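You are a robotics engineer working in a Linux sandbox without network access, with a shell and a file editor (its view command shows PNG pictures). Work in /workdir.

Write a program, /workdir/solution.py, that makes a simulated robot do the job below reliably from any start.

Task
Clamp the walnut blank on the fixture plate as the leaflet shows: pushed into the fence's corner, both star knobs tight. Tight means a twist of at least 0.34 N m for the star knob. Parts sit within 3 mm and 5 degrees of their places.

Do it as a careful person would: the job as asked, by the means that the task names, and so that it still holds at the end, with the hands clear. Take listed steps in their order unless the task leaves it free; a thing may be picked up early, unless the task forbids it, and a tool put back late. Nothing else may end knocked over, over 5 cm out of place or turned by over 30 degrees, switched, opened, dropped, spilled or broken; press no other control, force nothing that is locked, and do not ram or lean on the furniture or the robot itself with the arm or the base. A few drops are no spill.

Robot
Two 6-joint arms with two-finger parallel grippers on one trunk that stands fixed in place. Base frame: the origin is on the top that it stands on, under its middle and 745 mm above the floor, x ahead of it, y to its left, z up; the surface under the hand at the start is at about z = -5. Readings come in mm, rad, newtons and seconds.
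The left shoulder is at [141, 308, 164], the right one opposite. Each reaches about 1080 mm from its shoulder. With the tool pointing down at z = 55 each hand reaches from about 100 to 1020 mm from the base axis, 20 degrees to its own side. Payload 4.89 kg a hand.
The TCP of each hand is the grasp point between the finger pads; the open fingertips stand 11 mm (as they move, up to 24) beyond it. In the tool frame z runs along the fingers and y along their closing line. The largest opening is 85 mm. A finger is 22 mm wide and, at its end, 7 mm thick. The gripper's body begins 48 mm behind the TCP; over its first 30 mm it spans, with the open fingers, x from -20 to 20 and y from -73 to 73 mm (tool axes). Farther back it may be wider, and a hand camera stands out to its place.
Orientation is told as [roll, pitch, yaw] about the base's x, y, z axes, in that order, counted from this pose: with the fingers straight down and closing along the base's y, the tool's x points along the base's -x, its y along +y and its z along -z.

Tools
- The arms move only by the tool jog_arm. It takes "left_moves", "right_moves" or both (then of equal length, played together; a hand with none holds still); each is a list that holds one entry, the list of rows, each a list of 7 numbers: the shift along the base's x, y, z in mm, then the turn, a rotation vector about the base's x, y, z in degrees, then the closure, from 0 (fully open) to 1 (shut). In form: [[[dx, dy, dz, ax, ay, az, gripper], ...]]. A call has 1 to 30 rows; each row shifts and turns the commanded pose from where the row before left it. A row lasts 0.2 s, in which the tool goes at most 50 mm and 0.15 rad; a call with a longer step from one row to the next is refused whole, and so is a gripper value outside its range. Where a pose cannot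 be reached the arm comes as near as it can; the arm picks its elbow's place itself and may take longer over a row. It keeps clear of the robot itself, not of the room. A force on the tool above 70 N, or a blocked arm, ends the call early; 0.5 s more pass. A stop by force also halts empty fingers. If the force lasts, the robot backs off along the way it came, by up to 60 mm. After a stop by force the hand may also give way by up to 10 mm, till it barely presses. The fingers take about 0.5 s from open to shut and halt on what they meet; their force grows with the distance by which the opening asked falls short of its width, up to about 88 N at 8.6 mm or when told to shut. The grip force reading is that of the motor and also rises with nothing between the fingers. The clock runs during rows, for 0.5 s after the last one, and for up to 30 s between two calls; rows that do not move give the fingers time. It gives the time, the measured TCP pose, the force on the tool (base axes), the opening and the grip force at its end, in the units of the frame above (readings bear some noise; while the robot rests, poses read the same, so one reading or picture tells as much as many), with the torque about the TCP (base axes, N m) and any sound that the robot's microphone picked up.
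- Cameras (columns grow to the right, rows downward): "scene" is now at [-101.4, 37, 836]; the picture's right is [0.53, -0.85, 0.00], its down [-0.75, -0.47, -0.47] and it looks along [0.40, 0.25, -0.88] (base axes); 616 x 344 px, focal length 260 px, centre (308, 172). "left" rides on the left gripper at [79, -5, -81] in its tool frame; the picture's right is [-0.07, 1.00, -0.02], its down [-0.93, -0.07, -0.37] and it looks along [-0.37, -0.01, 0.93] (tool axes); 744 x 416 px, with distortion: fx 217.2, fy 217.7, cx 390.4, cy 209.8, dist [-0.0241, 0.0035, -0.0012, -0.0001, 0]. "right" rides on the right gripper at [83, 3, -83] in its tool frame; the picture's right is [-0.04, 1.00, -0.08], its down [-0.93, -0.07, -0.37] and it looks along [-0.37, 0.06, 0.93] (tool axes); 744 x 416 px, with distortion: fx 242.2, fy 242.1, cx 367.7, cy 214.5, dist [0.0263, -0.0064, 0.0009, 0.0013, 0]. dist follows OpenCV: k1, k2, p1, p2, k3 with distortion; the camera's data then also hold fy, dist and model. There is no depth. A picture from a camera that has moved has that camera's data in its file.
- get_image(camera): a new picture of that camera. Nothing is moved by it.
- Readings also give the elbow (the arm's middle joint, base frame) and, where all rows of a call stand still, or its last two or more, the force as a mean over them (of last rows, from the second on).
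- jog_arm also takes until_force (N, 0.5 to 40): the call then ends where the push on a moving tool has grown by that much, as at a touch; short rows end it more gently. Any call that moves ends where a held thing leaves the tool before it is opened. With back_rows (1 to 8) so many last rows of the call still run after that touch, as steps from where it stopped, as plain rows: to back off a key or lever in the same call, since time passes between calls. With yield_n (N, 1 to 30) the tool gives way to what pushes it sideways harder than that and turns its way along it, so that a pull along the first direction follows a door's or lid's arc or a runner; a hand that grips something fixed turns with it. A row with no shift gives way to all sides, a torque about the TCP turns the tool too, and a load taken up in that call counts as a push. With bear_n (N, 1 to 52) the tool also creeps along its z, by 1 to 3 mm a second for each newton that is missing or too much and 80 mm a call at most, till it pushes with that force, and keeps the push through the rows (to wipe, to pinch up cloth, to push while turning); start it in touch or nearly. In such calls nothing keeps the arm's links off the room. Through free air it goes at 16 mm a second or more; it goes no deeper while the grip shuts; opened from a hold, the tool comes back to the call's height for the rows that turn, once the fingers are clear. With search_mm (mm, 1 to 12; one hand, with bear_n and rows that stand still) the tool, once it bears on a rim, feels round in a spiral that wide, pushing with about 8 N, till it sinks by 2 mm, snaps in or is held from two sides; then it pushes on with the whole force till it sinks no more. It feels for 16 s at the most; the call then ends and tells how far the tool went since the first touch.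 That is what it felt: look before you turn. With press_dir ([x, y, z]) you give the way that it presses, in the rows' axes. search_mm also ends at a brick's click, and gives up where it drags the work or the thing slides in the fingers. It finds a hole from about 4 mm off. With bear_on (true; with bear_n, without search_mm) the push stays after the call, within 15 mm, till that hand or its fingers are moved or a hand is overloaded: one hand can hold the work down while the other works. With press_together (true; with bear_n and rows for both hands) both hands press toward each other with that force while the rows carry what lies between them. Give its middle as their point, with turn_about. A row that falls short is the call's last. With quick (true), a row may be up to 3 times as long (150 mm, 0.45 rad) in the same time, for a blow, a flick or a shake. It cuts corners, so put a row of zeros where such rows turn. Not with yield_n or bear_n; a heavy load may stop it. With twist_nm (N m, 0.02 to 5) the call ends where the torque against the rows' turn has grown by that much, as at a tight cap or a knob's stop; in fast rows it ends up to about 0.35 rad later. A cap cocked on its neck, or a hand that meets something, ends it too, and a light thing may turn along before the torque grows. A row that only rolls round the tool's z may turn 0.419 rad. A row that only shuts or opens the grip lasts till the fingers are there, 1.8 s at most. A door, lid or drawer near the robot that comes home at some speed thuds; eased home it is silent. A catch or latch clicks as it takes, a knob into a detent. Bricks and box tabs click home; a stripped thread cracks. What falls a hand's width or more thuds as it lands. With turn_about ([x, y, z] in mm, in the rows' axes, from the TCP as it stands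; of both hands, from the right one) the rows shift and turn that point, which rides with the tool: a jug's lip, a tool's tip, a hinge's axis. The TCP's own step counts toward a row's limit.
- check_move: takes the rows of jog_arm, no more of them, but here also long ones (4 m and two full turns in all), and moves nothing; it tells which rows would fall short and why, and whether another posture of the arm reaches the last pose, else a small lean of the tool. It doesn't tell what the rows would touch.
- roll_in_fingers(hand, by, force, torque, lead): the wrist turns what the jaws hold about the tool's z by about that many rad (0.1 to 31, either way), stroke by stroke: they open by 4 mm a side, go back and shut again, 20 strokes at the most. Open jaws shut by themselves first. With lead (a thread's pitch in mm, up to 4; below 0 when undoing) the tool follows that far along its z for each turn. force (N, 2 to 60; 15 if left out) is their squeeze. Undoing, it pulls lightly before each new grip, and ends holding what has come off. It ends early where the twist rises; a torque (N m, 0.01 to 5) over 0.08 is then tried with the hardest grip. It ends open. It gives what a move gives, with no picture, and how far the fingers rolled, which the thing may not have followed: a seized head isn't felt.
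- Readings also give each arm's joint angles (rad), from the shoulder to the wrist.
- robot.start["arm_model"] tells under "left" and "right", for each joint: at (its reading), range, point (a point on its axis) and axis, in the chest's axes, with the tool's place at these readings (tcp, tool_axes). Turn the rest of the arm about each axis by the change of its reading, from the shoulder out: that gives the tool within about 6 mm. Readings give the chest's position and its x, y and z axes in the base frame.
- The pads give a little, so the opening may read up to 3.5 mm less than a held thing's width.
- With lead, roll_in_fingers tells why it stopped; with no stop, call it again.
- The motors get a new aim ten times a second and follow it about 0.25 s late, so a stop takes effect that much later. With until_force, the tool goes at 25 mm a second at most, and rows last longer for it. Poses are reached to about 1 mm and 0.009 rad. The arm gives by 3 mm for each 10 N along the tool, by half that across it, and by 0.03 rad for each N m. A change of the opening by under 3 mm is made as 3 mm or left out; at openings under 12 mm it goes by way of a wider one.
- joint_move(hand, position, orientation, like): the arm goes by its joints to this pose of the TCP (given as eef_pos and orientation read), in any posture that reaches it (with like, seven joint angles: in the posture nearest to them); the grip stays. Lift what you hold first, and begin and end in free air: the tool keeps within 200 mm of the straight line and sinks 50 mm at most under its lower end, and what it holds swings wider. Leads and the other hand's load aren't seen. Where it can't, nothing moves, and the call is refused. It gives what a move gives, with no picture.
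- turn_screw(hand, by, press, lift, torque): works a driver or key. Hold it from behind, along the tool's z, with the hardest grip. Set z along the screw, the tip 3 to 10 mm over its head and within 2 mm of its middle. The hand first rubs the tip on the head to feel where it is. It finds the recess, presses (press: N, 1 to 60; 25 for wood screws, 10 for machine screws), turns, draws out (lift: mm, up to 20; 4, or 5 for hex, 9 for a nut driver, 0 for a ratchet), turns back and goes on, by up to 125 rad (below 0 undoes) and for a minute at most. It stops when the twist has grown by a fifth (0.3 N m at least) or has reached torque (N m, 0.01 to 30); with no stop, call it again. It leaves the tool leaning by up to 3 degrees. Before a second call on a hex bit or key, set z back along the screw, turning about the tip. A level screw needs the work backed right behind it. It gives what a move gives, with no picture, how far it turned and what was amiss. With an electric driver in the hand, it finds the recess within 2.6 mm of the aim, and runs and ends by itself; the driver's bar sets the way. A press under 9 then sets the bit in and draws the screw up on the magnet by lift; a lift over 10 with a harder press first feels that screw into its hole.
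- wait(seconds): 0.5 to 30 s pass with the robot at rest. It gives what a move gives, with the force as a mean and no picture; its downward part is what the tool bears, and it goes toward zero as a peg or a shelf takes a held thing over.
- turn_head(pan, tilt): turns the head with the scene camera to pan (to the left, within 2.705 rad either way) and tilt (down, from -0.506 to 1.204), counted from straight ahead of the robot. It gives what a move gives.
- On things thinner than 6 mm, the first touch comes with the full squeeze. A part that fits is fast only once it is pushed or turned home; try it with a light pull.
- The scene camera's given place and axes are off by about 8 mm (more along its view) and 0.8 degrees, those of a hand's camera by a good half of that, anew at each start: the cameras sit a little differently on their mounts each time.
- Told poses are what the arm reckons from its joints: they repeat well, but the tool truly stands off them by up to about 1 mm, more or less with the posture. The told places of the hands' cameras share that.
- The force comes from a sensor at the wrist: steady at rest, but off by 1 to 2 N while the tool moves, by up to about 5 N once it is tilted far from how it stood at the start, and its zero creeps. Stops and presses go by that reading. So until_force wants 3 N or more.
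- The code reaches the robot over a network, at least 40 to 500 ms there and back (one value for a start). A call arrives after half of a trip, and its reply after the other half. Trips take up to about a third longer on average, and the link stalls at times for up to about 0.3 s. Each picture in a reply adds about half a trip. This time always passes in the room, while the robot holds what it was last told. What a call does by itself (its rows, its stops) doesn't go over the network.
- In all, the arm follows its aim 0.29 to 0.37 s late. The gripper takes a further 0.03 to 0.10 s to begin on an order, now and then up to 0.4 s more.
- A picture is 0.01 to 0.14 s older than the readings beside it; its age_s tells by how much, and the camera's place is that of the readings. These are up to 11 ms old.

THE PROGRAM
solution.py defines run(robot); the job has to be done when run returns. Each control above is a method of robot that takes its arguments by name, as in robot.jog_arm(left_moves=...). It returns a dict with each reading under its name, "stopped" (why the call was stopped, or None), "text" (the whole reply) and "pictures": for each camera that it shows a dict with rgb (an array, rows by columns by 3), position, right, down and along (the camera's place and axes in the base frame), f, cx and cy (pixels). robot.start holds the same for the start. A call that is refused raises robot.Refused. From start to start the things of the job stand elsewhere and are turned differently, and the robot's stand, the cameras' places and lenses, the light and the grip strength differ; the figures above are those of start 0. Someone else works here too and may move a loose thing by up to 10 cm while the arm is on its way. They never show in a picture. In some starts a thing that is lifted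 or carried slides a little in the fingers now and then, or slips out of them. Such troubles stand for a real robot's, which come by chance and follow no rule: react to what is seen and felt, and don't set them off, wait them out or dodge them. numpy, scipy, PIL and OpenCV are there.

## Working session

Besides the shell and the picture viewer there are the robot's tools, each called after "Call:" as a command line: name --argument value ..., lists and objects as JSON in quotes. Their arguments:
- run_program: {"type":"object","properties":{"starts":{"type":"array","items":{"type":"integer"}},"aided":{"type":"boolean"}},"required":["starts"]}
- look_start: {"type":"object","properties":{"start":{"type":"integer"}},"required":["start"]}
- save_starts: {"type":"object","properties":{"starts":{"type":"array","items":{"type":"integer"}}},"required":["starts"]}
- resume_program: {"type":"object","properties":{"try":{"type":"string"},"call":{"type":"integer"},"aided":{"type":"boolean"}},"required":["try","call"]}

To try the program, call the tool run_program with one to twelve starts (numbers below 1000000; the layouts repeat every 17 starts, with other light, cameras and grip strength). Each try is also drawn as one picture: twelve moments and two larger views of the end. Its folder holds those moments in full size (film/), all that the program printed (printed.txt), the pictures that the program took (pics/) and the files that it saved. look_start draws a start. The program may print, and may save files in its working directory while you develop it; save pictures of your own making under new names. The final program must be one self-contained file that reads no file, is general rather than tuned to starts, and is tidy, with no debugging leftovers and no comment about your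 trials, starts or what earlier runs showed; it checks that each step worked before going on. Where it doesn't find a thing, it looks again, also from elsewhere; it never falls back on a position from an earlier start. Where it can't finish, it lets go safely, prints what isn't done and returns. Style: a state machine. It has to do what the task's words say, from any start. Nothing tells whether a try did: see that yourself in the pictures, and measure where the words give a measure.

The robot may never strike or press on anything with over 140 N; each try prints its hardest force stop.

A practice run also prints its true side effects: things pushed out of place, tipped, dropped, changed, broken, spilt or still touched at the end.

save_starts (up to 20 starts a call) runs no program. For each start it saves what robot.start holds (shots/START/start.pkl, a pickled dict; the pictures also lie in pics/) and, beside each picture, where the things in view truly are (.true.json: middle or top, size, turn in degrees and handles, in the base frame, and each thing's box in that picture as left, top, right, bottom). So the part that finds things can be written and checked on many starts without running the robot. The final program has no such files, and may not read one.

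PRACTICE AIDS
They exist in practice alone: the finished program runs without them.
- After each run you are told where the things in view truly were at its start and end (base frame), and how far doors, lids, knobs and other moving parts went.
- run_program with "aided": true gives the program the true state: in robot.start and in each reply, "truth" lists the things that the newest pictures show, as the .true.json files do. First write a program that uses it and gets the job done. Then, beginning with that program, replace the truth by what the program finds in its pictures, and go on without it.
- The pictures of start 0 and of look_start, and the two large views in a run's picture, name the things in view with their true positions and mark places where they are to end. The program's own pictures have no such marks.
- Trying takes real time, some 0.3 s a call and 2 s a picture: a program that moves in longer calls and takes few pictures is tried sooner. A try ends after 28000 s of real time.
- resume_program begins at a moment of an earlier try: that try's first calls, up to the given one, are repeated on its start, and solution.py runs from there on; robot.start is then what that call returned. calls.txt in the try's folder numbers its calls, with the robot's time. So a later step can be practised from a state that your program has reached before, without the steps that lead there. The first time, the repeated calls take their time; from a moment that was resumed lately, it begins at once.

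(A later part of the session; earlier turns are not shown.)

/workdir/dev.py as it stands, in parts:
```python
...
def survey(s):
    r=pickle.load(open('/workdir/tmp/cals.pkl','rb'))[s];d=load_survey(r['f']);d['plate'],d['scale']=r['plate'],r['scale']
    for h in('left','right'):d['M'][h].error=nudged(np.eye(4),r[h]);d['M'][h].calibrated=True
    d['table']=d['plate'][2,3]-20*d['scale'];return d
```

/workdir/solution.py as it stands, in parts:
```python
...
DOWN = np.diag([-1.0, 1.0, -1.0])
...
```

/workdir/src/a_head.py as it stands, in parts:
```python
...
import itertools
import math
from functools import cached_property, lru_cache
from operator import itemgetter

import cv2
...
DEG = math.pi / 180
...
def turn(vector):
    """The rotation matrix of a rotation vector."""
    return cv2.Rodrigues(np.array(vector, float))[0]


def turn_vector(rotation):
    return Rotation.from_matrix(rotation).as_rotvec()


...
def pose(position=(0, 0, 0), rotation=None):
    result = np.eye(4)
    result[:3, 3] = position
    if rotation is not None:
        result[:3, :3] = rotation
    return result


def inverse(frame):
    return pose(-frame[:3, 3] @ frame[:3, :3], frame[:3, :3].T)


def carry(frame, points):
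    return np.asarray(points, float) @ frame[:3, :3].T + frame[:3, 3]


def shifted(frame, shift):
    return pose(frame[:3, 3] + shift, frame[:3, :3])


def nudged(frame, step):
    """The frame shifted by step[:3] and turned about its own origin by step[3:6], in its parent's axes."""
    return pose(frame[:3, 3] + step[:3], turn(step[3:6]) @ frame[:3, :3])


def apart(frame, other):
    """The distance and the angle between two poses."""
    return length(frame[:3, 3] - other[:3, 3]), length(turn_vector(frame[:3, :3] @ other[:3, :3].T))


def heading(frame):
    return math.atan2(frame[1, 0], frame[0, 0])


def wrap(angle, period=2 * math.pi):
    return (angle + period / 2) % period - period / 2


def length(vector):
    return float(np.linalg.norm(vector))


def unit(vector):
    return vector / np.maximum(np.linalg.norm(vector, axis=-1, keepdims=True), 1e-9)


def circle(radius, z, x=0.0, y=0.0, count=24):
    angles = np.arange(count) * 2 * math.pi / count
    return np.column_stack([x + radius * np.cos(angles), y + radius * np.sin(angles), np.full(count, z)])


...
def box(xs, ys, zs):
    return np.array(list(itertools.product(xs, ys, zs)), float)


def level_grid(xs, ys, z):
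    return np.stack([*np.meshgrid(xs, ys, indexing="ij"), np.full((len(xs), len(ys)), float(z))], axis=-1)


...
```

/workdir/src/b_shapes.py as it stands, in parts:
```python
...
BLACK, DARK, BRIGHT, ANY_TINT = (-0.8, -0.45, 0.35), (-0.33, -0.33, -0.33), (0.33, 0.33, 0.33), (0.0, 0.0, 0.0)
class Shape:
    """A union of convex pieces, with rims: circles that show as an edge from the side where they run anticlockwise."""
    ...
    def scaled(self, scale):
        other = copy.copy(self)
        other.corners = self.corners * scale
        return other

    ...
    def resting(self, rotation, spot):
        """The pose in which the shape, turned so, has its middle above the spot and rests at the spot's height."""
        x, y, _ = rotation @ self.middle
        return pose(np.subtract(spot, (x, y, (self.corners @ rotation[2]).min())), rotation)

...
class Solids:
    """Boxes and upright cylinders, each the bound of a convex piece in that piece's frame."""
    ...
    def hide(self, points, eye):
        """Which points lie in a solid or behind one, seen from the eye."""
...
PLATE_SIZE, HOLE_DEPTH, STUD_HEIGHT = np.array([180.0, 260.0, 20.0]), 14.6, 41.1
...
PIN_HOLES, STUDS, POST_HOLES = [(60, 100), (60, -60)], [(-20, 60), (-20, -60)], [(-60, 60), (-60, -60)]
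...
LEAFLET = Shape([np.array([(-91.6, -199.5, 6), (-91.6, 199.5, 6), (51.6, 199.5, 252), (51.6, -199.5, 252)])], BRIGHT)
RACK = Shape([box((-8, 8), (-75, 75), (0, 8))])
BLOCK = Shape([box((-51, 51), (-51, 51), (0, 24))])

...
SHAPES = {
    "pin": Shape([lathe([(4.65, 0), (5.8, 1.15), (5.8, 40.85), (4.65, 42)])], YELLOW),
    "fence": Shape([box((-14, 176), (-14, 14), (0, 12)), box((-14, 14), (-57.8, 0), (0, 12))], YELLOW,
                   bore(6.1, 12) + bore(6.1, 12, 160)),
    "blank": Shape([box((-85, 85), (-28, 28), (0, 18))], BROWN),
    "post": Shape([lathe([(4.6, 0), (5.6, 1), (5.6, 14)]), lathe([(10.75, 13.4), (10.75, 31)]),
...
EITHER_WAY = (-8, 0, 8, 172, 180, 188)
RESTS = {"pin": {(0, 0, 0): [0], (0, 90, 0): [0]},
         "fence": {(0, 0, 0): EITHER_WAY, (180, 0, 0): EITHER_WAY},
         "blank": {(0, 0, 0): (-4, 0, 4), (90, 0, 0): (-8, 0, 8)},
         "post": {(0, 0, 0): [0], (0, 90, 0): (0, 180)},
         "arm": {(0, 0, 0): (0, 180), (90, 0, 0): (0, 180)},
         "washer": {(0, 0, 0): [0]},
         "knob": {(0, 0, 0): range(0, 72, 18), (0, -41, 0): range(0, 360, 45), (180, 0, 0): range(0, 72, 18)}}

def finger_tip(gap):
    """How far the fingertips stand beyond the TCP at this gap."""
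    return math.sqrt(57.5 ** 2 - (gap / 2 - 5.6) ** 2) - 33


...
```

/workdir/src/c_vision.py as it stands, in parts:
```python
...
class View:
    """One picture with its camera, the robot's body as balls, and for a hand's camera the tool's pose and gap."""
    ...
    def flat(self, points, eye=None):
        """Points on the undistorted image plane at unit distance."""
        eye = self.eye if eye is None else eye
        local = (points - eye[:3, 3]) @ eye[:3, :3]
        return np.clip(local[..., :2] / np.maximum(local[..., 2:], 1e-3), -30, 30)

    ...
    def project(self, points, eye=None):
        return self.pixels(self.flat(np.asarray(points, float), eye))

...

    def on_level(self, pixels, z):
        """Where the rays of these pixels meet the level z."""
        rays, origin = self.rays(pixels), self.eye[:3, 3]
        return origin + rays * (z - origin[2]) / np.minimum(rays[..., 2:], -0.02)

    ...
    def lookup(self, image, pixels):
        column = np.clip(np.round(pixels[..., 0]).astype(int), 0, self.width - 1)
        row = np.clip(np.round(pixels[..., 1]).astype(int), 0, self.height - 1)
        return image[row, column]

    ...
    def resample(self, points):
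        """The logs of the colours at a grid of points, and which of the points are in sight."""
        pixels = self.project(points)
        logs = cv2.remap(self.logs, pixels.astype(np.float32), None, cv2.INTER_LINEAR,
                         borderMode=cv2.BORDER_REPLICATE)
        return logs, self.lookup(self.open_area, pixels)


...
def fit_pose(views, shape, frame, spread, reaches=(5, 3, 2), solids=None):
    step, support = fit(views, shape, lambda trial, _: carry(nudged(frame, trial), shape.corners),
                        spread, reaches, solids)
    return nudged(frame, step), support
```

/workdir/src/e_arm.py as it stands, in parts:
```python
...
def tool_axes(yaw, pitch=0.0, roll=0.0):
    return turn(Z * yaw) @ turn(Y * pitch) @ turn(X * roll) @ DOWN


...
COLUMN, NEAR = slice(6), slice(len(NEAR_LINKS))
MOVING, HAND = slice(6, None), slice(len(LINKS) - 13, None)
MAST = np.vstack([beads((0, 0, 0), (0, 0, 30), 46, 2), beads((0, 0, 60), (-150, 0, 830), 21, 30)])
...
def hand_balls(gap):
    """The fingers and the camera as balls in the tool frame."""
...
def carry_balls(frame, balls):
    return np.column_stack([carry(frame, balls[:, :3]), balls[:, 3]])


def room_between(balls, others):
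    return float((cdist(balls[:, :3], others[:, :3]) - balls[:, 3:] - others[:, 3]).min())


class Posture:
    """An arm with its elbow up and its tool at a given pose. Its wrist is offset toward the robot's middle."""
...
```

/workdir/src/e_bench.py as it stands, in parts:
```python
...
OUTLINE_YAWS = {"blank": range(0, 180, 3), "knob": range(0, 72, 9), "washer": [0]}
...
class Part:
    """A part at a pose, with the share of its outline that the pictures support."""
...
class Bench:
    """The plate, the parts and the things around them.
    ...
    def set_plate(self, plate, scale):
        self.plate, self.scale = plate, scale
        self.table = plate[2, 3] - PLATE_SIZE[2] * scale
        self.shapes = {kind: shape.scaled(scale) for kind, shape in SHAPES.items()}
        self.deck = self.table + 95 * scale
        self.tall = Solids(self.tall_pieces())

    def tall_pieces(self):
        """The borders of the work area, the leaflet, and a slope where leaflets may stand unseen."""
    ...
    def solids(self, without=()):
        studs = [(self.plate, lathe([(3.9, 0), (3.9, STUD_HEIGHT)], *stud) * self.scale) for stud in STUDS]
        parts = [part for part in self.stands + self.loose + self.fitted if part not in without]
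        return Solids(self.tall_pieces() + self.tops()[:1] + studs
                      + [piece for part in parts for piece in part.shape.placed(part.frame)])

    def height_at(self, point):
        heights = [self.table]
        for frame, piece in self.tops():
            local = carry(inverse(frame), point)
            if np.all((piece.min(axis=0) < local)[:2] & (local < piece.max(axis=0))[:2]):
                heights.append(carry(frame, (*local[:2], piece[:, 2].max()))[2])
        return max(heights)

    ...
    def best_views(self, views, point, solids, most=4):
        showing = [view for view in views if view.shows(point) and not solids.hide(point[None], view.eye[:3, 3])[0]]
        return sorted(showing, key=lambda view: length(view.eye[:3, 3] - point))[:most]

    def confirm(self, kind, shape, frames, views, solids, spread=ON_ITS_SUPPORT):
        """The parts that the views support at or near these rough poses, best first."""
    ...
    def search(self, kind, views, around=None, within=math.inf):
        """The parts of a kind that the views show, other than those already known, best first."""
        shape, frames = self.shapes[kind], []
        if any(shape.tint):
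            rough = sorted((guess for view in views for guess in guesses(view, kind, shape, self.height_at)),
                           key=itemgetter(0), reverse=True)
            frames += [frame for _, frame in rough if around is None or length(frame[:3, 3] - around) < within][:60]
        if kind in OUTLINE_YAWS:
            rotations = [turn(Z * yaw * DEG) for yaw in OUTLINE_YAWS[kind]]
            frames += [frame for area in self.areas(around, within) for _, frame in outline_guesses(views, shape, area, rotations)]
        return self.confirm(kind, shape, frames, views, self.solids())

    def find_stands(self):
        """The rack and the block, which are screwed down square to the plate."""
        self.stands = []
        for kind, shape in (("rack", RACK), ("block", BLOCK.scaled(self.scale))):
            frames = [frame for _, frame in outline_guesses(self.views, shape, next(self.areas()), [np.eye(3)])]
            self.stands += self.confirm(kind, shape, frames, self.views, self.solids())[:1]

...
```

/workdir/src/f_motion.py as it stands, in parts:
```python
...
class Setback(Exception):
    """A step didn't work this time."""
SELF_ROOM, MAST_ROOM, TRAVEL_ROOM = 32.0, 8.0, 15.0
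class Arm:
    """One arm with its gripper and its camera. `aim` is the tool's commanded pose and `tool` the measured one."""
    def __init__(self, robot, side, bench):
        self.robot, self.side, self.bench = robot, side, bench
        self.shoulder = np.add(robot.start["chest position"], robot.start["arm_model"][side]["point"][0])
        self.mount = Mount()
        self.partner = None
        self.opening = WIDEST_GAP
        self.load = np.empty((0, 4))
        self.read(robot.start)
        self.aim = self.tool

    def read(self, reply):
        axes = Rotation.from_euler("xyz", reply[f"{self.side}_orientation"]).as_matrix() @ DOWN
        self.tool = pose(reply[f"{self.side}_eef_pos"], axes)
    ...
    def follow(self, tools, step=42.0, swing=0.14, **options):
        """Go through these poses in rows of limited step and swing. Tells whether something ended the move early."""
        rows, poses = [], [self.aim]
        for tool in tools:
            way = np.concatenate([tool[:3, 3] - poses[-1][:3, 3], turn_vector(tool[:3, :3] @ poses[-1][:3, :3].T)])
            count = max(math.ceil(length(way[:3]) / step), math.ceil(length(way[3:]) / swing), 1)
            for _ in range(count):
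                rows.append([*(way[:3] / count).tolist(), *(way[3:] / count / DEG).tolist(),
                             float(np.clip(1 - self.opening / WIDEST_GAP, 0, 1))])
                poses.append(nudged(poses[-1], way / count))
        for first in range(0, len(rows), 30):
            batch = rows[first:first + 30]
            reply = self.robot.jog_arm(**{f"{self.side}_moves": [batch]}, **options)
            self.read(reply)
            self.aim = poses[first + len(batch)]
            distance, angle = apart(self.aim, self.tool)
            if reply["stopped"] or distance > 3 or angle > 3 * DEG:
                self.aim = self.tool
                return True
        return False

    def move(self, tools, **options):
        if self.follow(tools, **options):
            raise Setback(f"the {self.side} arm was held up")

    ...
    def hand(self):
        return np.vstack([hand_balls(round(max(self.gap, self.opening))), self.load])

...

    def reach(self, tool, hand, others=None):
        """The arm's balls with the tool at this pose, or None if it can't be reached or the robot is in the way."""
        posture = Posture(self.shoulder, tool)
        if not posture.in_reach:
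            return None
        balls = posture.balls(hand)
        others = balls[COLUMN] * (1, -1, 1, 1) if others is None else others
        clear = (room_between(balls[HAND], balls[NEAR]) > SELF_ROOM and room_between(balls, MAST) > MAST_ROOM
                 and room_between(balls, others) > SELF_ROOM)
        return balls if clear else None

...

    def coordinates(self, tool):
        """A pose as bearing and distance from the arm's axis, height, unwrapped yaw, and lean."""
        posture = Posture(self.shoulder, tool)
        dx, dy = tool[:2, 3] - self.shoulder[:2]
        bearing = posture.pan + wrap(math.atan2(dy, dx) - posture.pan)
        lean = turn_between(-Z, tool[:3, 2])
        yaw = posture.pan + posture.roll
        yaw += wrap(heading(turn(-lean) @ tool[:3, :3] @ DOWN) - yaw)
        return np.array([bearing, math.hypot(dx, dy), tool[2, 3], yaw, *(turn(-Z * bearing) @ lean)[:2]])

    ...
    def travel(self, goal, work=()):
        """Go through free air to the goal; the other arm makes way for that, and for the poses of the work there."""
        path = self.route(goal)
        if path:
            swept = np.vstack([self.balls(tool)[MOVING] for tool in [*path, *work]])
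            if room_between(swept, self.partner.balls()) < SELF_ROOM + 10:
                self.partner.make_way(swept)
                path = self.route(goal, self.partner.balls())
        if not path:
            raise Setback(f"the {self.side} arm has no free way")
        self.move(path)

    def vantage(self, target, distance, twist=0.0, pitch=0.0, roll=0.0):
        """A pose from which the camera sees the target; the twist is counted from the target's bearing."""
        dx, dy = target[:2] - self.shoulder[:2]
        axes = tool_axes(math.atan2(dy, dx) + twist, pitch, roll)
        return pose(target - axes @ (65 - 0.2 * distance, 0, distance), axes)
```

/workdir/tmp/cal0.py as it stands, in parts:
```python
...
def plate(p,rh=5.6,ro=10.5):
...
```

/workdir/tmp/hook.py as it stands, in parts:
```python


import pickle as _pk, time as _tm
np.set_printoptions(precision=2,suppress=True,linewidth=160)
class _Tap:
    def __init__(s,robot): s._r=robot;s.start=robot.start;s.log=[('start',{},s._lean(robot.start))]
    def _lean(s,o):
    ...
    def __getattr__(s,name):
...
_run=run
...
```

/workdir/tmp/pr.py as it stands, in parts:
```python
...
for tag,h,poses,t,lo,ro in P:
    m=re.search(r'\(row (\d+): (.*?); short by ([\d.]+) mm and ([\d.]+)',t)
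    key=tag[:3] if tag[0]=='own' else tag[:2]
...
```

```bash
cd /workdir && python3 - <<'E'
p='src/b_shapes.py';s=open(p).read()
s=s.replace('''BLOCK = Shape([box((-51, 51), (-51, 51), (0, 24))])''','''BLOCK = Shape([box((-52.5, 52.5), (-52.5, 52.5), (0, 19))],
              rims=[(circle(6.3, 19, x, y), DARK) for x in (-28, 28) for y in (-28, 28)])''')
s=s.replace('''BRIGHT)

RACK''','''BRIGHT)
RACK''')
s=s.replace('''RESTS = {"pin": {(0, 0, 0): [0], (0, 90, 0): [0]},
         "fence": {(0, 0, 0): EITHER_WAY, (180, 0, 0): EITHER_WAY},
         "blank": {(0, 0, 0): (-4, 0, 4), (90, 0, 0): (-8, 0, 8)},
         "post": {(0, 0, 0): [0], (0, 90, 0): (0, 180)},
         "arm": {(0, 0, 0): (0, 180), (90, 0, 0): (0, 180)},''','''RESTS = {"pin": {(0, 0, 0): [0], (0, 90, 0): [0]},
         "fence": {(0, 0, 0): EITHER_WAY},
         "blank": {(0, 0, 0): (-4, 0, 4)},
         "post": {(0, 0, 0): [0], (0, 90, 0): (0, 180)},
         "arm": {(0, 0, 0): (0, 180)},''')
s=s.replace(''', (180, 0, 0): range(0, 72, 18)}}''','''}}''')
open(p,'w').write(s)
p='src/e_bench.py';s=open(p).read()
s=s.replace('''        return sorted(showing, key=lambda view: length(view.eye[:3, 3] - point))[:most]''','''        return sorted(showing, key=lambda view: view.remoteness(point))[:most]''')
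a=s.index('        if any(shape.tint):');b=s.index('        if kind in OUTLINE_YAWS');c=s.index('        return self.confirm(kind, shape, frames, views, self.solids())')
s=s[:a]+s[b:c]+s[a:b]+s[c:]
s=s.replace('''    def find_stands(self):''','''    def clutter(self, centre):
        """Balls that stand for whatever makes the table look other than bare around a point, in all views of it."""
        steps = np.arange(-130, 131, 4.0)
        grid = level_grid(centre[0] + steps, centre[1] + steps, self.table)
        bare, seen_at_all = np.zeros(grid.shape[:2], bool), np.zeros(grid.shape[:2], bool)
        for view in self.best_views(self.views, centre + 60 * Z, self.tall):
            logs, seen = view.resample(grid)
            if seen.any():
                change = logs - np.median(logs[seen], axis=0)
                bare |= seen & (np.ptp(change, axis=2) < 0.22) & (np.abs(change.mean(axis=2)) < 0.7)
                seen_at_all |= seen
        return grid[seen_at_all & ~bare]

    def find_stands(self):''')
open(p,'w').write(s)

p='src/c_vision.py';s=open(p).read()
s=s.replace('''    def on_level(self''','''    def remoteness(self, point):
        """A point's distance, made larger toward the picture's border."""
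        sight = point - self.eye[:3, 3]
        return length(sight) / max(unit(sight) @ self.eye[:3, 2], 0.01) ** 2

    def on_level(self''')
open(p,'w').write(s)

p='src/f_motion.py';s=open(p).read()
s=s.replace('''        self.aim = self.tool

    def read''','''        self.aim = self.tool
        self.lens = View(robot.start["pictures"][side], self.mount, self.tool, self.gap)

    def read''')
s=s.replace('''            self.aim = poses[first + len(batch)]
            distance, angle = apart(self.aim, self.tool)
            if reply["stopped"] or distance > 3 or angle > 3 * DEG:
                self.aim = self.tool
                return True
''','''            lag = way_between(poses[first + len(batch)], self.tool)
            if reply["stopped"] or length(lag[:3]) > 6 or length(lag[3:]) > 4 * DEG:
                self.aim = self.tool
                return True
            self.aim = nudged(poses[first + len(batch)], lag / 2)
''')
s=s.replace('''            way = np.concatenate([tool[:3, 3] - poses[-1][:3, 3], turn_vector(tool[:3, :3] @ poses[-1][:3, :3].T)])''','''            way = way_between(poses[-1], tool)''')
a=s.index('    def reach(self');b=s.index('    def coordinates')
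s=s[:a]+'''    def freedom(self, tool, hand, others=None):
        """The room that the arm has from the robot and from tall things at this pose, negative if none; and its balls."""
        posture = Posture(self.shoulder, tool)
        if not posture.in_reach:
            return -1.0, None
        balls = posture.balls(hand)
        others = balls[COLUMN] * (1, -1, 1, 1) if others is None else others
        spare = min(room_between(balls[HAND], balls[NEAR]) - SELF_ROOM, room_between(balls, others) - SELF_ROOM,
                    room_between(balls, MAST) - MAST_ROOM)
        if spare < 0:
            return -1.0, balls
        return min(spare + TRAVEL_ROOM, self.bench.tall.room(balls[MOVING]).min()), balls

    def air(self, tool, others=None):
        """The room around the arm at a pose above the things on the bench; negative if it may not travel there."""
        room, balls = self.freedom(tool, self.hand(), others)
        return room if room < 0 or lowest(balls[HAND]) > self.bench.deck else -1.0

    def gate(self, tool, hand=None):
        """The pose straight above this one at which the hand is clear of the things on the bench."""
        balls = Posture(self.shoulder, tool).balls(self.hand() if hand is None else hand)
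        return shifted(tool, Z * max(0.0, self.bench.deck + 6 - lowest(balls[HAND])))

'''+s[b:]
a=s.index('    def vantage')
s=s[:a]+'''    def rise(self):
        self.move([self.gate(self.aim)], step=12)

    def viewpoints(self, targets, distances, chance, count=250):
        """Random poses in free air from which the camera looks at one of the targets."""
        others = self.partner.balls()[COLUMN]
        for target in chance.choice(targets, count):
            dx, dy = target[:2] - self.shoulder[:2]
            axes = tool_axes(math.atan2(dy, dx) + chance.uniform(-2.6, 2.6), *chance.normal((0.1, 0), 0.22))
            distance = chance.uniform(*distances)
            tool = pose(target - axes @ (65 - 0.2 * distance, 0, distance), axes)
            if abs(Posture(self.shoulder, tool).pan) < 2.0 and self.air(tool, others) > 30:
                yield tool

    def would_see(self, tool, points):
        """How well the camera would see each of the points with the tool at this pose, from 0 to 1."""
        eye = tool @ inverse(self.lens.tool) @ self.lens.eye
        body = np.vstack([self.balls(tool)[NEAR], self.partner.balls()[NEAR], MAST])
        sights, centres = points - eye[:3, 3], body[:, :3] - eye[:3, 3]
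        distances, along = np.linalg.norm(sights, axis=1), unit(sights) @ centres.T
        hidden = ((along > 0) & (along < distances[:, None]) & ((centres ** 2).sum(axis=1) - along ** 2 < body[:, 3] ** 2))
        in_sight = self.lens.lookup(self.lens.open_area, self.lens.project(points, eye)) & ~hidden.any(axis=1)
        in_sight &= ~self.bench.tall.hide(points, eye[:3, 3]) & (unit(sights)[:, 2] < -0.55)
        return in_sight * np.clip(2.6 - distances / 240, 0, 1)

'''
s=s.replace('''            raise Setback(f"the {self.side} arm has no free way")
        self.move(path)''','''            raise Setback(f"the {self.side} arm has no free way")
        self.move(path, step=28 if len(self.load) else 42)''')
open(p,'w').write(s)

p='src/a_head.py';s=open(p).read()
s=s.replace('''def apart(frame, other):
    """The distance and the angle between two poses."""
    return length(frame[:3, 3] - other[:3, 3]), length(turn_vector(frame[:3, :3] @ other[:3, :3].T))
''','''def way_between(frame, other):
    """The step by which one pose is nudged into another."""
    return np.concatenate([other[:3, 3] - frame[:3, 3], turn_vector(other[:3, :3] @ frame[:3, :3].T)])


def apart(frame, other):
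    """The distance and the angle between two poses."""
    way = way_between(frame, other)
    return length(way[:3]), length(way[3:])


def spin(angle, centre=(0, 0, 0), axis=Z):
    """The motion that turns about an axis through a centre."""
    rotation = turn(axis * angle)
    return pose(centre - rotation @ centre, rotation)
''')
s=s.replace('import math\n','import math\nfrom dataclasses import dataclass\nfrom enum import Enum, auto\n').replace('import itemgetter','import attrgetter, itemgetter')
open(p,'w').write(s)
p='src/e_arm.py';s=open(p).read()
s=s.replace('''def room_between(''','''def lowest(balls):
    return float((balls[:, 2] - balls[:, 3]).min())


def room_between(''')
open(p,'w').write(s)
E
cat > src/g_plan.py <<'E'

# ---------------------------------------------------------------- choosing a grasp

ROUND = ("pin", "post", "washer")
THREAD_PITCH = 1.25
STROKE_UNIT, LONGEST_STROKE = 36 * DEG, 7

# Per kind: the width between the pads, the places along x and the height of the grip, and the fingers' reach below it.
GRIPS = {"pin": (11.6, [0], 36, 12), "fence": (28, (65, 45, 85, 110), 6, 5), "blank": (56, (0, -20, 20, -38, 38), 16, 3),
         "post": (21.5, [0], 25, 9), "arm": (23.8, (-5, -20, 10), 5, 5), "washer": (24, [0], 2.5, 2.5),
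         "knob": (52, [0], 19, 11)}
PITCHES = (0, -8, 8, -16, 16, -25, 25, -35, 35, -45, 45, -55, 55)
FINGER_PLAY = 5.0


@dataclass
class Grasp:
    """How an arm takes a part and where it puts it. `hold` is the tool's pose in the part's frame."""
    cost: float
    arm: Arm
    part: Part
    source: np.ndarray
    target: np.ndarray
    hold: np.ndarray
    width: float

    @property
    def opening(self):
        return self.width + 2 * FINGER_PLAY


def equal_poses(part):
    """The poses that fill the same room as the part does, and in which its y axis is level."""
    period = {"blank": 180, "knob": 72}.get(part.kind, 15 if part.kind in ROUND else 360)
    frames = [part.frame @ spin(angle * DEG) for angle in range(0, 360, period)]
    if part.kind == "pin" and not part.upright:
        frames += [frame @ spin(math.pi, part.shape.middle, Y) for frame in frames]
    return [frame for frame in frames if abs(frame[2, 1]) < 0.2]


def load_balls(shape, hold):
    corners = shape.corners[::1 + len(shape.corners) // 40]
    return np.column_stack([carry(inverse(hold), corners), np.zeros(len(corners))])


class Planner:
    """Weighs grasps of one part by how they lean and by the room that they leave."""

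    def __init__(self, bench, part):
        self.bench, self.part = bench, part
        self.solids = bench.solids(without=[part])
        self.width, self.places, self.height, self.reach = (np.multiply(value, bench.scale) for value in GRIPS[part.kind])
        self.fingers = np.vstack([hand_balls(round(self.width)), hand_balls(round(self.width + 2 * FINGER_PLAY))])

    def hold(self, source, place, yaw, pitch):
        """The tool's pose in the frame of the part, which rests at the source; None if the tool would lie too flat."""
        axes, up = tool_axes(yaw, pitch), source[2, :3]
        lean = math.atan2(axes[:, 0] @ up, -axes[:, 2] @ up)
        if abs(lean) > 56 * DEG:
            return None
        tip, point = finger_tip(self.width), np.array([place, 0, self.height])
        position = point - axes @ (-8 * np.clip(lean / 0.4, -1, 1), 0, tip - 3)
        low = max(point @ up - self.reach, (self.part.shape.corners @ up).min() + 1.0)
        return pose(position + up * (low - min((position + axes @ (x, 0, tip - 3)) @ up for x in (-8, 8)) + 3), axes)

    def strain(self, arm, tool, load=np.empty((0, 4))):
        """The cost of going straight down to this pose; infinite if there is no room."""
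        room, balls = arm.freedom(tool, self.fingers)
        if room < 6:
            return math.inf
        gaps = self.solids.room(balls[HAND])
        bulky = balls[HAND][balls[HAND, 3] > 10]
        if gaps.min() < 0.3 or lowest(bulky) < self.bench.table + 14:
            return math.inf
        gate = arm.gate(tool, np.vstack([self.fingers, load]))
        room = min(room, *(arm.freedom(above, self.fingers)[0] for above in (gate, (gate + tool) / 2)))
        if room < 6:
            return math.inf
        failed = sum(math.exp(-np.dot(apart(tool, bump), (0.03, 2.5))) for side, bump in self.bench.bumps if side == arm.side)
        return (3 * np.exp(-gaps / 3).sum() + 8 * math.exp(-room / 12) + 6 * failed
                + max(0.0, abs(Posture(arm.shoulder, tool).pan) - 1.6))

    def sweep(self, arm, tool, axis):
        """How many stroke units the tool can go clockwise round an upright axis."""
        roll = Posture(arm.shoulder, tool).roll
        for halves in range(1, 2 * LONGEST_STROKE + 1):
            onward = spin(-halves * STROKE_UNIT / 2, axis) @ tool
            room, balls = arm.freedom(onward, self.fingers)
            roll, before = Posture(arm.shoulder, onward).roll, roll
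            if room < TRAVEL_ROOM + 3 or abs(roll - before) > 1 or self.solids.room(balls[HAND]).min() < 3:
                return (halves - 1) // 2
        return LONGEST_STROKE

    def setting_down(self, arm, hold, targets, to_turn):
        """The cheapest of the targets for this hold, with its cost."""
        load, best = load_balls(self.part.shape, hold), (math.inf, None)
        for target in targets:
            short = max(0.0, self.bench.height_at(target[:3, 3]) + 0.8 - lowest(carry_balls(target @ hold, self.fingers)))
            if short < 8:
                cost = self.strain(arm, shifted(target @ hold, short * Z), load) + 0.3 * short
                if to_turn and cost < best[0]:
                    units = self.sweep(arm, target @ hold, target[:3, 3])
                    cost += 8 / units if units else math.inf
                cost += 0.1 * abs(Posture(arm.shoulder, target @ hold).roll)
                best = min(best, (cost, target), key=itemgetter(0))
        return best

    def grasp(self, arms, targets, to_turn=False):
        """The cheapest way to bring the part to one of the targets, or None."""
        clutter, best = self.bench.clutter(self.part.middle), None
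        sources = equal_poses(self.part)
        for pitch, place, arm, yaw in itertools.product(PITCHES, self.places, arms, (0, math.pi)[:1 if self.part.kind in ROUND else 2]):
            cost = (pitch / 22) ** 2 + abs(pitch) / 20 + abs(place - self.places[0]) / 20 + 1.5 * (not arm.mount.calibrated)
            if best and cost > best.cost:
                continue
            picks = []
            for source in sources:
                hold = self.hold(source, place, yaw, pitch * DEG)
                if hold is not None:
                    fingers = carry_balls(source @ hold, self.fingers[len(self.fingers) // 2:])
                    fingers = fingers[fingers[:, 2] - fingers[:, 3] < self.bench.table + 36]
                    crowded = (cdist(clutter[:, :2], fingers[:, :2]) < fingers[:, 3] + 2).any(axis=1).sum()
                    picks.append((self.strain(arm, source @ hold, load_balls(self.part.shape, hold)) + math.sqrt(crowded)
                                  + 0.1 * abs(Posture(arm.shoulder, source @ hold).roll), source, hold))
            picking, source, hold = min(picks, key=itemgetter(0), default=(math.inf, None, None))
            if cost + picking < (best.cost if best else math.inf):
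                placing, target = self.setting_down(arm, hold, targets, to_turn)
                if cost + picking + placing < (best.cost if best else math.inf):
                    best = Grasp(cost + picking + placing, arm, self.part, source, target, hold, float(self.width))
        return best


# ---------------------------------------------------------------- the leaflet's steps

@dataclass(eq=False)
class Step:
    """A part's seat in the plate's frame, and how far above it the part first meets what guides it."""
    name: str
    kind: str
    place: tuple
    yaw: float
    entry: float

    def seat(self, plate, scale):
        return plate @ pose(np.multiply(self.place, scale), turn(Z * self.yaw * DEG))


STEPS = ([Step(f"{side} locating pin", "pin", (*hole, -HOLE_DEPTH), 0, HOLE_DEPTH) for side, hole in zip(("left", "right"), PIN_HOLES)]
         + [Step("fence", "fence", (*PIN_HOLES[0], 0), -90, 27.4), Step("blank", "blank", (18, 1, 0), 90, 12)]
         + [Step(f"{side} heel post", "post", (*hole, -13.4), 0, 13.4) for side, hole in zip(("left", "right"), POST_HOLES)]
         + [Step(f"{side} {name}", kind, (x + offset, y, height), 0, STUD_HEIGHT - height)
            for name, kind, offset, height in (("clamp arm", "arm", -10, 18), ("washer", "washer", 0, 28), ("star knob", "knob", 0, 33))
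            for side, (x, y) in zip(("left", "right"), STUDS)])

E
cat > tmp/plan.py <<'E'
from dev import *
class Fake:
    def __init__(s,n): s.start=pickle.load(open(f'shots/{n}/start.pkl','rb'))
def world(s,jitter=0,rng=None):
    d=survey(s);b=Bench();b.set_plate(d['plate'],d['scale']);b.views=[v for v in d['V'] if v.hand=='left' and v.tag!='start']
    for t in d['T']:
        k=t['name'].split()[-1]
        if t['name']=='fixture leaflet':b.leaflet=Part('leaflet',LEAFLET.scaled(t['size'][0]/399),pose((*t['centre'][:2],b.table),turn(Z*(heading(b.plate)+wrap(t['yaw']*DEG-heading(b.plate),math.pi/2)))))
        if k in SHAPES:
            sh=b.shapes[k];c=[]
            for dy in(0,90,180,270):
                R=turn(Z*(t['yaw']+dy)*DEG)@turn(Y*(90*DEG if t['tilt']>45 else 0));f=sh.resting(R,(*t['centre'][:2],b.table+8*(k=='washer')))
                V=b.best_views(b.views,f[:3,3],b.tall,2);c.append(fit_pose(V,sh,f,[1,1,0,0,0,.05],(2,)) if V else (f,0))
            b.loose.append(Part(k,sh,max(c,key=itemgetter(1))[0]))
    b.tall=Solids(b.tall_pieces());dz=b.table-b.plate[2,3]
    b.stands=[Part('rack',RACK,b.plate@pose((155,0,dz))),Part('block',BLOCK.scaled(b.scale),b.plate@pose((-48,-233,dz)))]
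    r=Fake(s);L,R=Arm(r,'left',b),Arm(r,'right',b);L.partner=R;R.partner=L;L.mount.calibrated=True
    return b,[L,R]
if __name__=='__main__':
  for s in list(map(int,sys.argv[1:])):
    b,arms=world(s);out=[];t0=time.time()
    for st in STEPS:
        seat=Part(st.kind,b.shapes[st.kind],st.seat(b.plate,b.scale))
        T=equal_poses(seat) if st.kind!='knob' else [shifted(seat.frame,7*Z)@spin(a*DEG) for a in range(0,360,18)]
        G=[g for p in b.loose if p.kind==st.kind for g in [Planner(b,p).grasp(arms,T,st.kind=='knob')] if g]
        if G:
            g=min(G,key=attrgetter('cost'));b.loose.remove(g.part);g.arm.mount.calibrated=True
            out.append('%s %s%.0f/%d'%(st.kind[:2],g.arm.side[0].upper(),g.cost,round(math.acos(-g.hold[2,2])/DEG)))
        else:out.append(st.kind+' NONE')
        b.fitted.append(seat)
    print(s,'%.0fs'%(time.time()-t0),' | '.join(out),flush=True)
E
(./py tmp/plan.py 0 1 2 3 4 5 6 7 8 > tmp/o1.txt 2>&1 & ./py tmp/plan.py 9 10 11 12 13 14 15 16 > tmp/o2.txt 2>&1; wait; cat tmp/o1.txt tmp/o2.txt)
```

```text
0 2s pi L0/0 | pi L0/0 | fe L2/0 | bl L2/0 | po L2/0 | po L2/8 | ar L1/0 | ar L1/0 | wa L3/0 | wa L3/0 | kn L1/0 | kn R5/8
1 3s pi L0/0 | pi L0/0 | fe L2/0 | bl L2/0 | po L2/0 | post NONE | ar L0/0 | ar L3/0 | wa L4/0 | wa L4/0 | kn L1/0 | kn L1/0
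2 3s pi L0/0 | pi L1/8 | fe L4/0 | bl L4/8 | po L2/8 | po L3/16 | ar L1/0 | ar L1/8 | wa L3/0 | wa L4/0 | kn L3/0 | kn R7/8
3 3s pi L2/16 | pin NONE | fe L3/0 | bl L2/0 | po L2/0 | po L2/8 | ar L1/0 | ar L1/0 | wa L6/0 | wa L6/0 | kn L1/0 | kn L2/0
4 3s pi L0/0 | pi L0/0 | fe L3/0 | bl L2/0 | po L2/8 | po L3/0 | ar L1/0 | ar L2/0 | wa L3/0 | wa L3/0 | kn L2/8 | kn L2/0
5 3s pi L0/0 | pi L0/0 | fe L4/0 | bl L5/0 | po L1/0 | po L4/16 | ar L0/0 | ar R9/8 | wa L3/0 | wa L3/0 | kn L1/0 | kn L1/0
6 3s pi L0/0 | pi R2/0 | fe L4/0 | bl L5/0 | po L2/0 | post NONE | ar L1/0 | ar R1/0 | wa L4/0 | wa L4/0 | kn L3/0 | kn R2/0
7 4s pi L2/8 | pi R2/0 | fe R4/0 | bl R3/0 | po R3/16 | po R4/8 | ar R1/0 | ar R6/0 | wa R4/0 | wa R4/0 | kn R2/0 | kn L2/0
8 5s pi L0/0 | pi L3/8 | fe L4/8 | bl R4/0 | po L1/0 | po L2/0 | ar L1/0 | ar L1/0 | wa L5/0 | wa R5/0 | kn R1/0 | kn L1/0
9 4s pi R4/16 | pi R3/8 | fe L6/8 | bl L15/45 | po L8/35 | po R5/8 | ar L4/16 | ar R5/25 | wa R5/8 | wa R4/8 | kn L7/25 | kn R3/8
10 4s pi L0/0 | pi L2/8 | fe L3/0 | bl R6/0 | po R1/0 | po R1/0 | ar R1/0 | ar R2/0 | wa R3/0 | wa R3/0 | kn R1/0 | knob NONE
11 5s pi L0/0 | pi L3/8 | fe L2/0 | bl R7/0 | po L1/0 | po L1/0 | ar L0/0 | ar L1/0 | wa L4/0 | wa R4/0 | kn L1/0 | kn R1/0
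12 3s pi L0/0 | pi L0/0 | fe L4/0 | bl L3/0 | po L2/0 | po L3/8 | ar L1/0 | ar L1/0 | wa L4/0 | wa L4/0 | kn L2/0 | kn R3/0
13 5s pi L0/0 | pi L0/0 | fe L3/0 | bl R6/0 | po R1/0 | po L2/0 | ar L0/0 | ar R10/8 | wa L4/0 | wa R4/0 | kn L1/0 | kn R2/0
14 3s pi L0/0 | pi L0/0 | fe L5/0 | bl L2/0 | po L2/0 | po L2/8 | ar L1/0 | ar L2/0 | wa L3/0 | wa L3/0 | kn L1/0 | kn L1/0
15 4s pi L2/8 | pi L2/8 | fe R6/8 | bl R4/0 | po R2/0 | po R12/35 | ar R2/0 | ar R4/0 | wa R3/0 | wa R4/0 | kn R5/25 | kn L8/0
16 4s pi L0/0 | pi L0/0 | fe L2/0 | bl L3/0 | po L2/8 | po R4/8 | ar R1/0 | ar R5/0 | wa R5/0 | wa L5/0 | kn R1/0 | kn L2/0
```

```bash
cd /workdir && cat > tmp/probe.py <<'E'
import re,pickle
def run(robot):
    b=Bench();L,R=Arm(robot,'left',b),Arm(robot,'right',b);L.partner=R;R.partner=L
    b.deck=100;b.tall=Solids([(np.eye(4),box((900,1000),(-2000,2000),(0,2000)))]);out=[]
    def probe(a,base,bearing,tilt,flip,side,z):
        def T(d):
            ax=turn(Z*(bearing+side)*DEG)@turn(Y*tilt*DEG)@turn(Z*flip*DEG)@DOWN
            return pose(base*(1,1,0)+turn(Z*bearing*DEG)@(d,0,z),ax)
        ds=list(range(220,75,-5));P=[a.aim,shifted(T(300),Z*100)]+[T(d) for d in ds]
        rows=[[*w[:3].tolist(),*(w[3:]/DEG).tolist(),.7] for w in map(way_between,P,P[1:])]
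        t=robot.check_move(**{a.side+'_moves':[rows]})['text']
        bad=[int(x) for x in re.findall(r'row (\d+)',t)];k=min(bad) if bad else 31
        d=ds[max(k-3,0)];po=Posture(a.shoulder,T(d));B=po.balls(hand_balls(25));O=B[NEAR] if base is a.shoulder else a.partner.balls()
        H=B[HAND];mine=next((e for e in ds if a.freedom(T(e),hand_balls(25))[0]<0),0)
        trace(a.side,bearing,tilt,flip,side,'row',k,'last ok',d,'mine',mine+5,'pads %.0f knuckle %.0f cam %.0f body %.0f'%tuple(room_between(H[m],O) for m in(H[:,3]<6,(H[:,3]>6)&(H[:,3]<20.5),H[:,3]==21,H[:,3]>30)),t[t.find('row %d'%k):][:110].replace('\n',' '))
    for tilt,flip,side in[(35,0,0),(35,180,0),(45,0,0),(45,180,0),(55,180,0),(45,180,-30),(45,180,30),(55,180,-45),(55,180,45),(65,180,0)]:probe(R,R.shoulder,60,tilt,flip,side,35)
    R.move([pose((330,-420,330),DOWN)])
    for tilt,flip,side in[(15,180,0),(25,180,0),(35,180,0),(45,180,0),(35,180,30)]:probe(L,R.shoulder,60,tilt,flip,side,35)
E
cat src/*.py tmp/probe.py tmp/hook.py > solution.py
```

```text
(no output)
```

Call:
run_program --starts '[10]'

```text
start 10: the program ran to its end; ended at 7 s after 16 calls; force stops 0; side effects: none; picture: runs/015_start10/film.png
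truly, at the start (base frame, mm): corner fence middle [357.0, 318.0, 3.0], turned -105.0 degrees; walnut blank middle [194.0, 283.0, 6.0], turned -139.0 degrees; clamp arm middle [343.0, -118.0, 2.0], turned -100.0 degrees; thick washer middle [467.0, 89.0, 7.0], turned -178.0 degrees; clamp arm middle [440.0, -159.0, 2.0], turned 166.0 degrees; thick washer middle [470.0, 9.0, 7.0], turned -178.0 degrees; star knob middle [344.0, -288.0, 9.0], turned 133.0 degrees; fixture leaflet middle [635.0, 49.0, 134.0], turned -90.0 degrees; red gear middle [460.0, -400.0, 12.0], turned 174.0 degrees; short spacer middle [461.0, -467.0, 1.0], turned 169.0 degrees; yellow gear middle [346.0, -415.0, 13.0], turned -122.0 degrees; tall spacer middle [373.0, -479.0, 7.0], turned 175.0 degrees
truly, at the end (base frame, mm): corner fence middle [357.0, 318.0, 3.0], turned -105.0 degrees; walnut blank middle [194.0, 283.0, 6.0], turned -139.0 degrees; locating pin middle [215.0, 63.0, 17.0], turned -134.0 degrees; heel post middle [186.0, -124.0, 18.0], turned -81.0 degrees; clamp arm middle [343.0, -118.0, 2.0], turned -100.0 degrees; thick washer middle [467.0, 89.0, 7.0], turned -178.0 degrees; heel post middle [362.0, -226.0, 18.0], turned -63.0 degrees; clamp arm middle [440.0, -159.0, 2.0], turned 166.0 degrees; thick washer middle [470.0, 9.0, 7.0], turned -178.0 degrees; star knob middle [344.0, -288.0, 9.0], turned 133.0 degrees; star knob middle [76.0, -304.0, 9.0], turned 105.0 degrees; fixture leaflet middle [635.0, 49.0, 134.0], turned -90.0 degrees; yellow gear middle [346.0, -415.0, 13.0], turned -122.0 degrees; tall spacer middle [373.0, -479.0, 7.0], turned 175.0 degrees; tall spacer middle [391.0, -527.0, 7.0], turned -178.0 degrees; red gear middle [460.0, -400.0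, 12.0], turned 174.0 degrees
```

```bash
cd /workdir && cat $(ls -d runs/* | tail -1)/trace.txt
```

```text
[1] right 60 35 0 0 row 25 last ok 110 mine 145 pads 15 knuckle 38 cam 0 body 44 row 25, 26, 27, 28, 29, 30 (row 25: the arm would meet the robot's body; short by 6.0 mm and 0.0 rad; no clear
[2] right 60 35 180 0 row 27 last ok 100 mine 130 pads 6 knuckle 29 cam 106 body 34 row 27, 28, 29, 30 (row 27: the arm would meet the robot's body; short by 6.0 mm and 0.0 rad; no clear posture
[3] right 60 45 0 0 row 27 last ok 100 mine 130 pads 3 knuckle 32 cam 12 body 53 row 27, 28, 29, 30 (row 27: the arm would meet the robot's body; short by 7.0 mm and 0.0 rad; no clear posture
[4] right 60 45 180 0 row 27 last ok 100 mine 130 pads 3 knuckle 32 cam 120 body 53 row 27, 28, 29, 30 (row 27: the arm would meet the robot's body; short by 7.0 mm and 0.0 rad; no clear posture
[5] right 60 55 180 0 row 27 last ok 100 mine 225 pads 2 knuckle 35 cam 121 body 62 row 27, 28, 29, 30 (row 27: the arm would meet the robot's body; short by 7.0 mm and 0.0 rad; no clear posture
[6] right 60 45 180 -30 row 1 last ok 220 mine 225 pads 116 knuckle 134 cam 230 body 155 row 1, 2, 3, 20, 21, 22, 23, 24, 25, 26, 27, 28, 29, 30 (row 1: joint 6 at its end (1 is at the shoulder); sho
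[7] right 60 45 180 30 row 23 last ok 120 mine 140 pads 16 knuckle 36 cam 132 body 67 row 23, 24, 25, 26, 27, 28, 29, 30 (row 23: the arm would meet the robot's body; short by 7.0 mm and 0.0 rad; 
[8] right 60 55 180 -45 row 1 last ok 220 mine 225 pads 114 knuckle 127 cam 217 body 151 row 1, 2, 3, 4, 5, 6, 7, 8, 9, 10, 11, 12, 13, 14, 15, 16, 17, 18, 19, 20, 21, 22, 23, 24, 25, 26, 27, 28, 29,
[9] right 60 55 180 45 row 19 last ok 140 mine 140 pads 35 knuckle 49 cam 141 body 87 row 19, 20, 21, 22, 23, 24, 25, 26, 27, 28, 29, 30 (row 19: the arm would meet the robot's body; short by 3.0 
[10] right 60 65 180 0 row 27 last ok 100 mine 225 pads 1 knuckle 37 cam 116 body 70 row 27, 28, 29, 30 (row 27: the arm would meet the robot's body; short by 6.0 mm and 0.0 rad; no clear posture
[12] left 60 15 180 0 row 2 last ok 220 mine 125 pads 68 knuckle 19 cam 69 body -7 row 2, 3, 4, 5, 6, 7, 8, 9, 10, 11, 12, 13, 14, 15, 16, 17, 18, 19, 20, 21, 22, 23, 24, 25, 26, 27, 28, 29, 30
[13] left 60 25 180 0 row 2 last ok 220 mine 125 pads 68 knuckle 33 cam 89 body 10 row 2, 3, 4, 5, 6, 7, 8, 9, 10, 11, 12, 13, 14, 15, 16, 17, 18, 19, 20, 21, 22, 23, 24, 25, 26, 27, 28, 29, 30
[14] left 60 35 180 0 row 5 last ok 210 mine 130 pads 65 knuckle 38 cam 98 body 17 row 5, 6, 7, 8, 9, 10, 11, 12, 13, 14, 15, 16, 17, 18, 19, 20, 21, 22, 23, 24, 25, 26, 27, 28, 29, 30 (row 5: 
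[15] left 60 45 180 0 row 8 last ok 195 mine 130 pads 60 knuckle 39 cam 102 body 20 row 8, 9, 10, 11, 12, 13, 14, 15, 16, 17, 18, 19, 20, 21, 22, 23, 24, 25, 26, 27, 28, 29, 30 (row 8: the arm w
[16] left 60 35 180 30 row 4 last ok 215 mine 135 pads 63 knuckle 36 cam 98 body 18 row 4, 5, 6, 7, 8, 9, 10, 11, 12, 13, 14, 15, 16, 17, 18, 19, 20, 21, 22, 23, 24, 25, 26, 27, 28, 29, 30 (row 
[16] cpu 0
```

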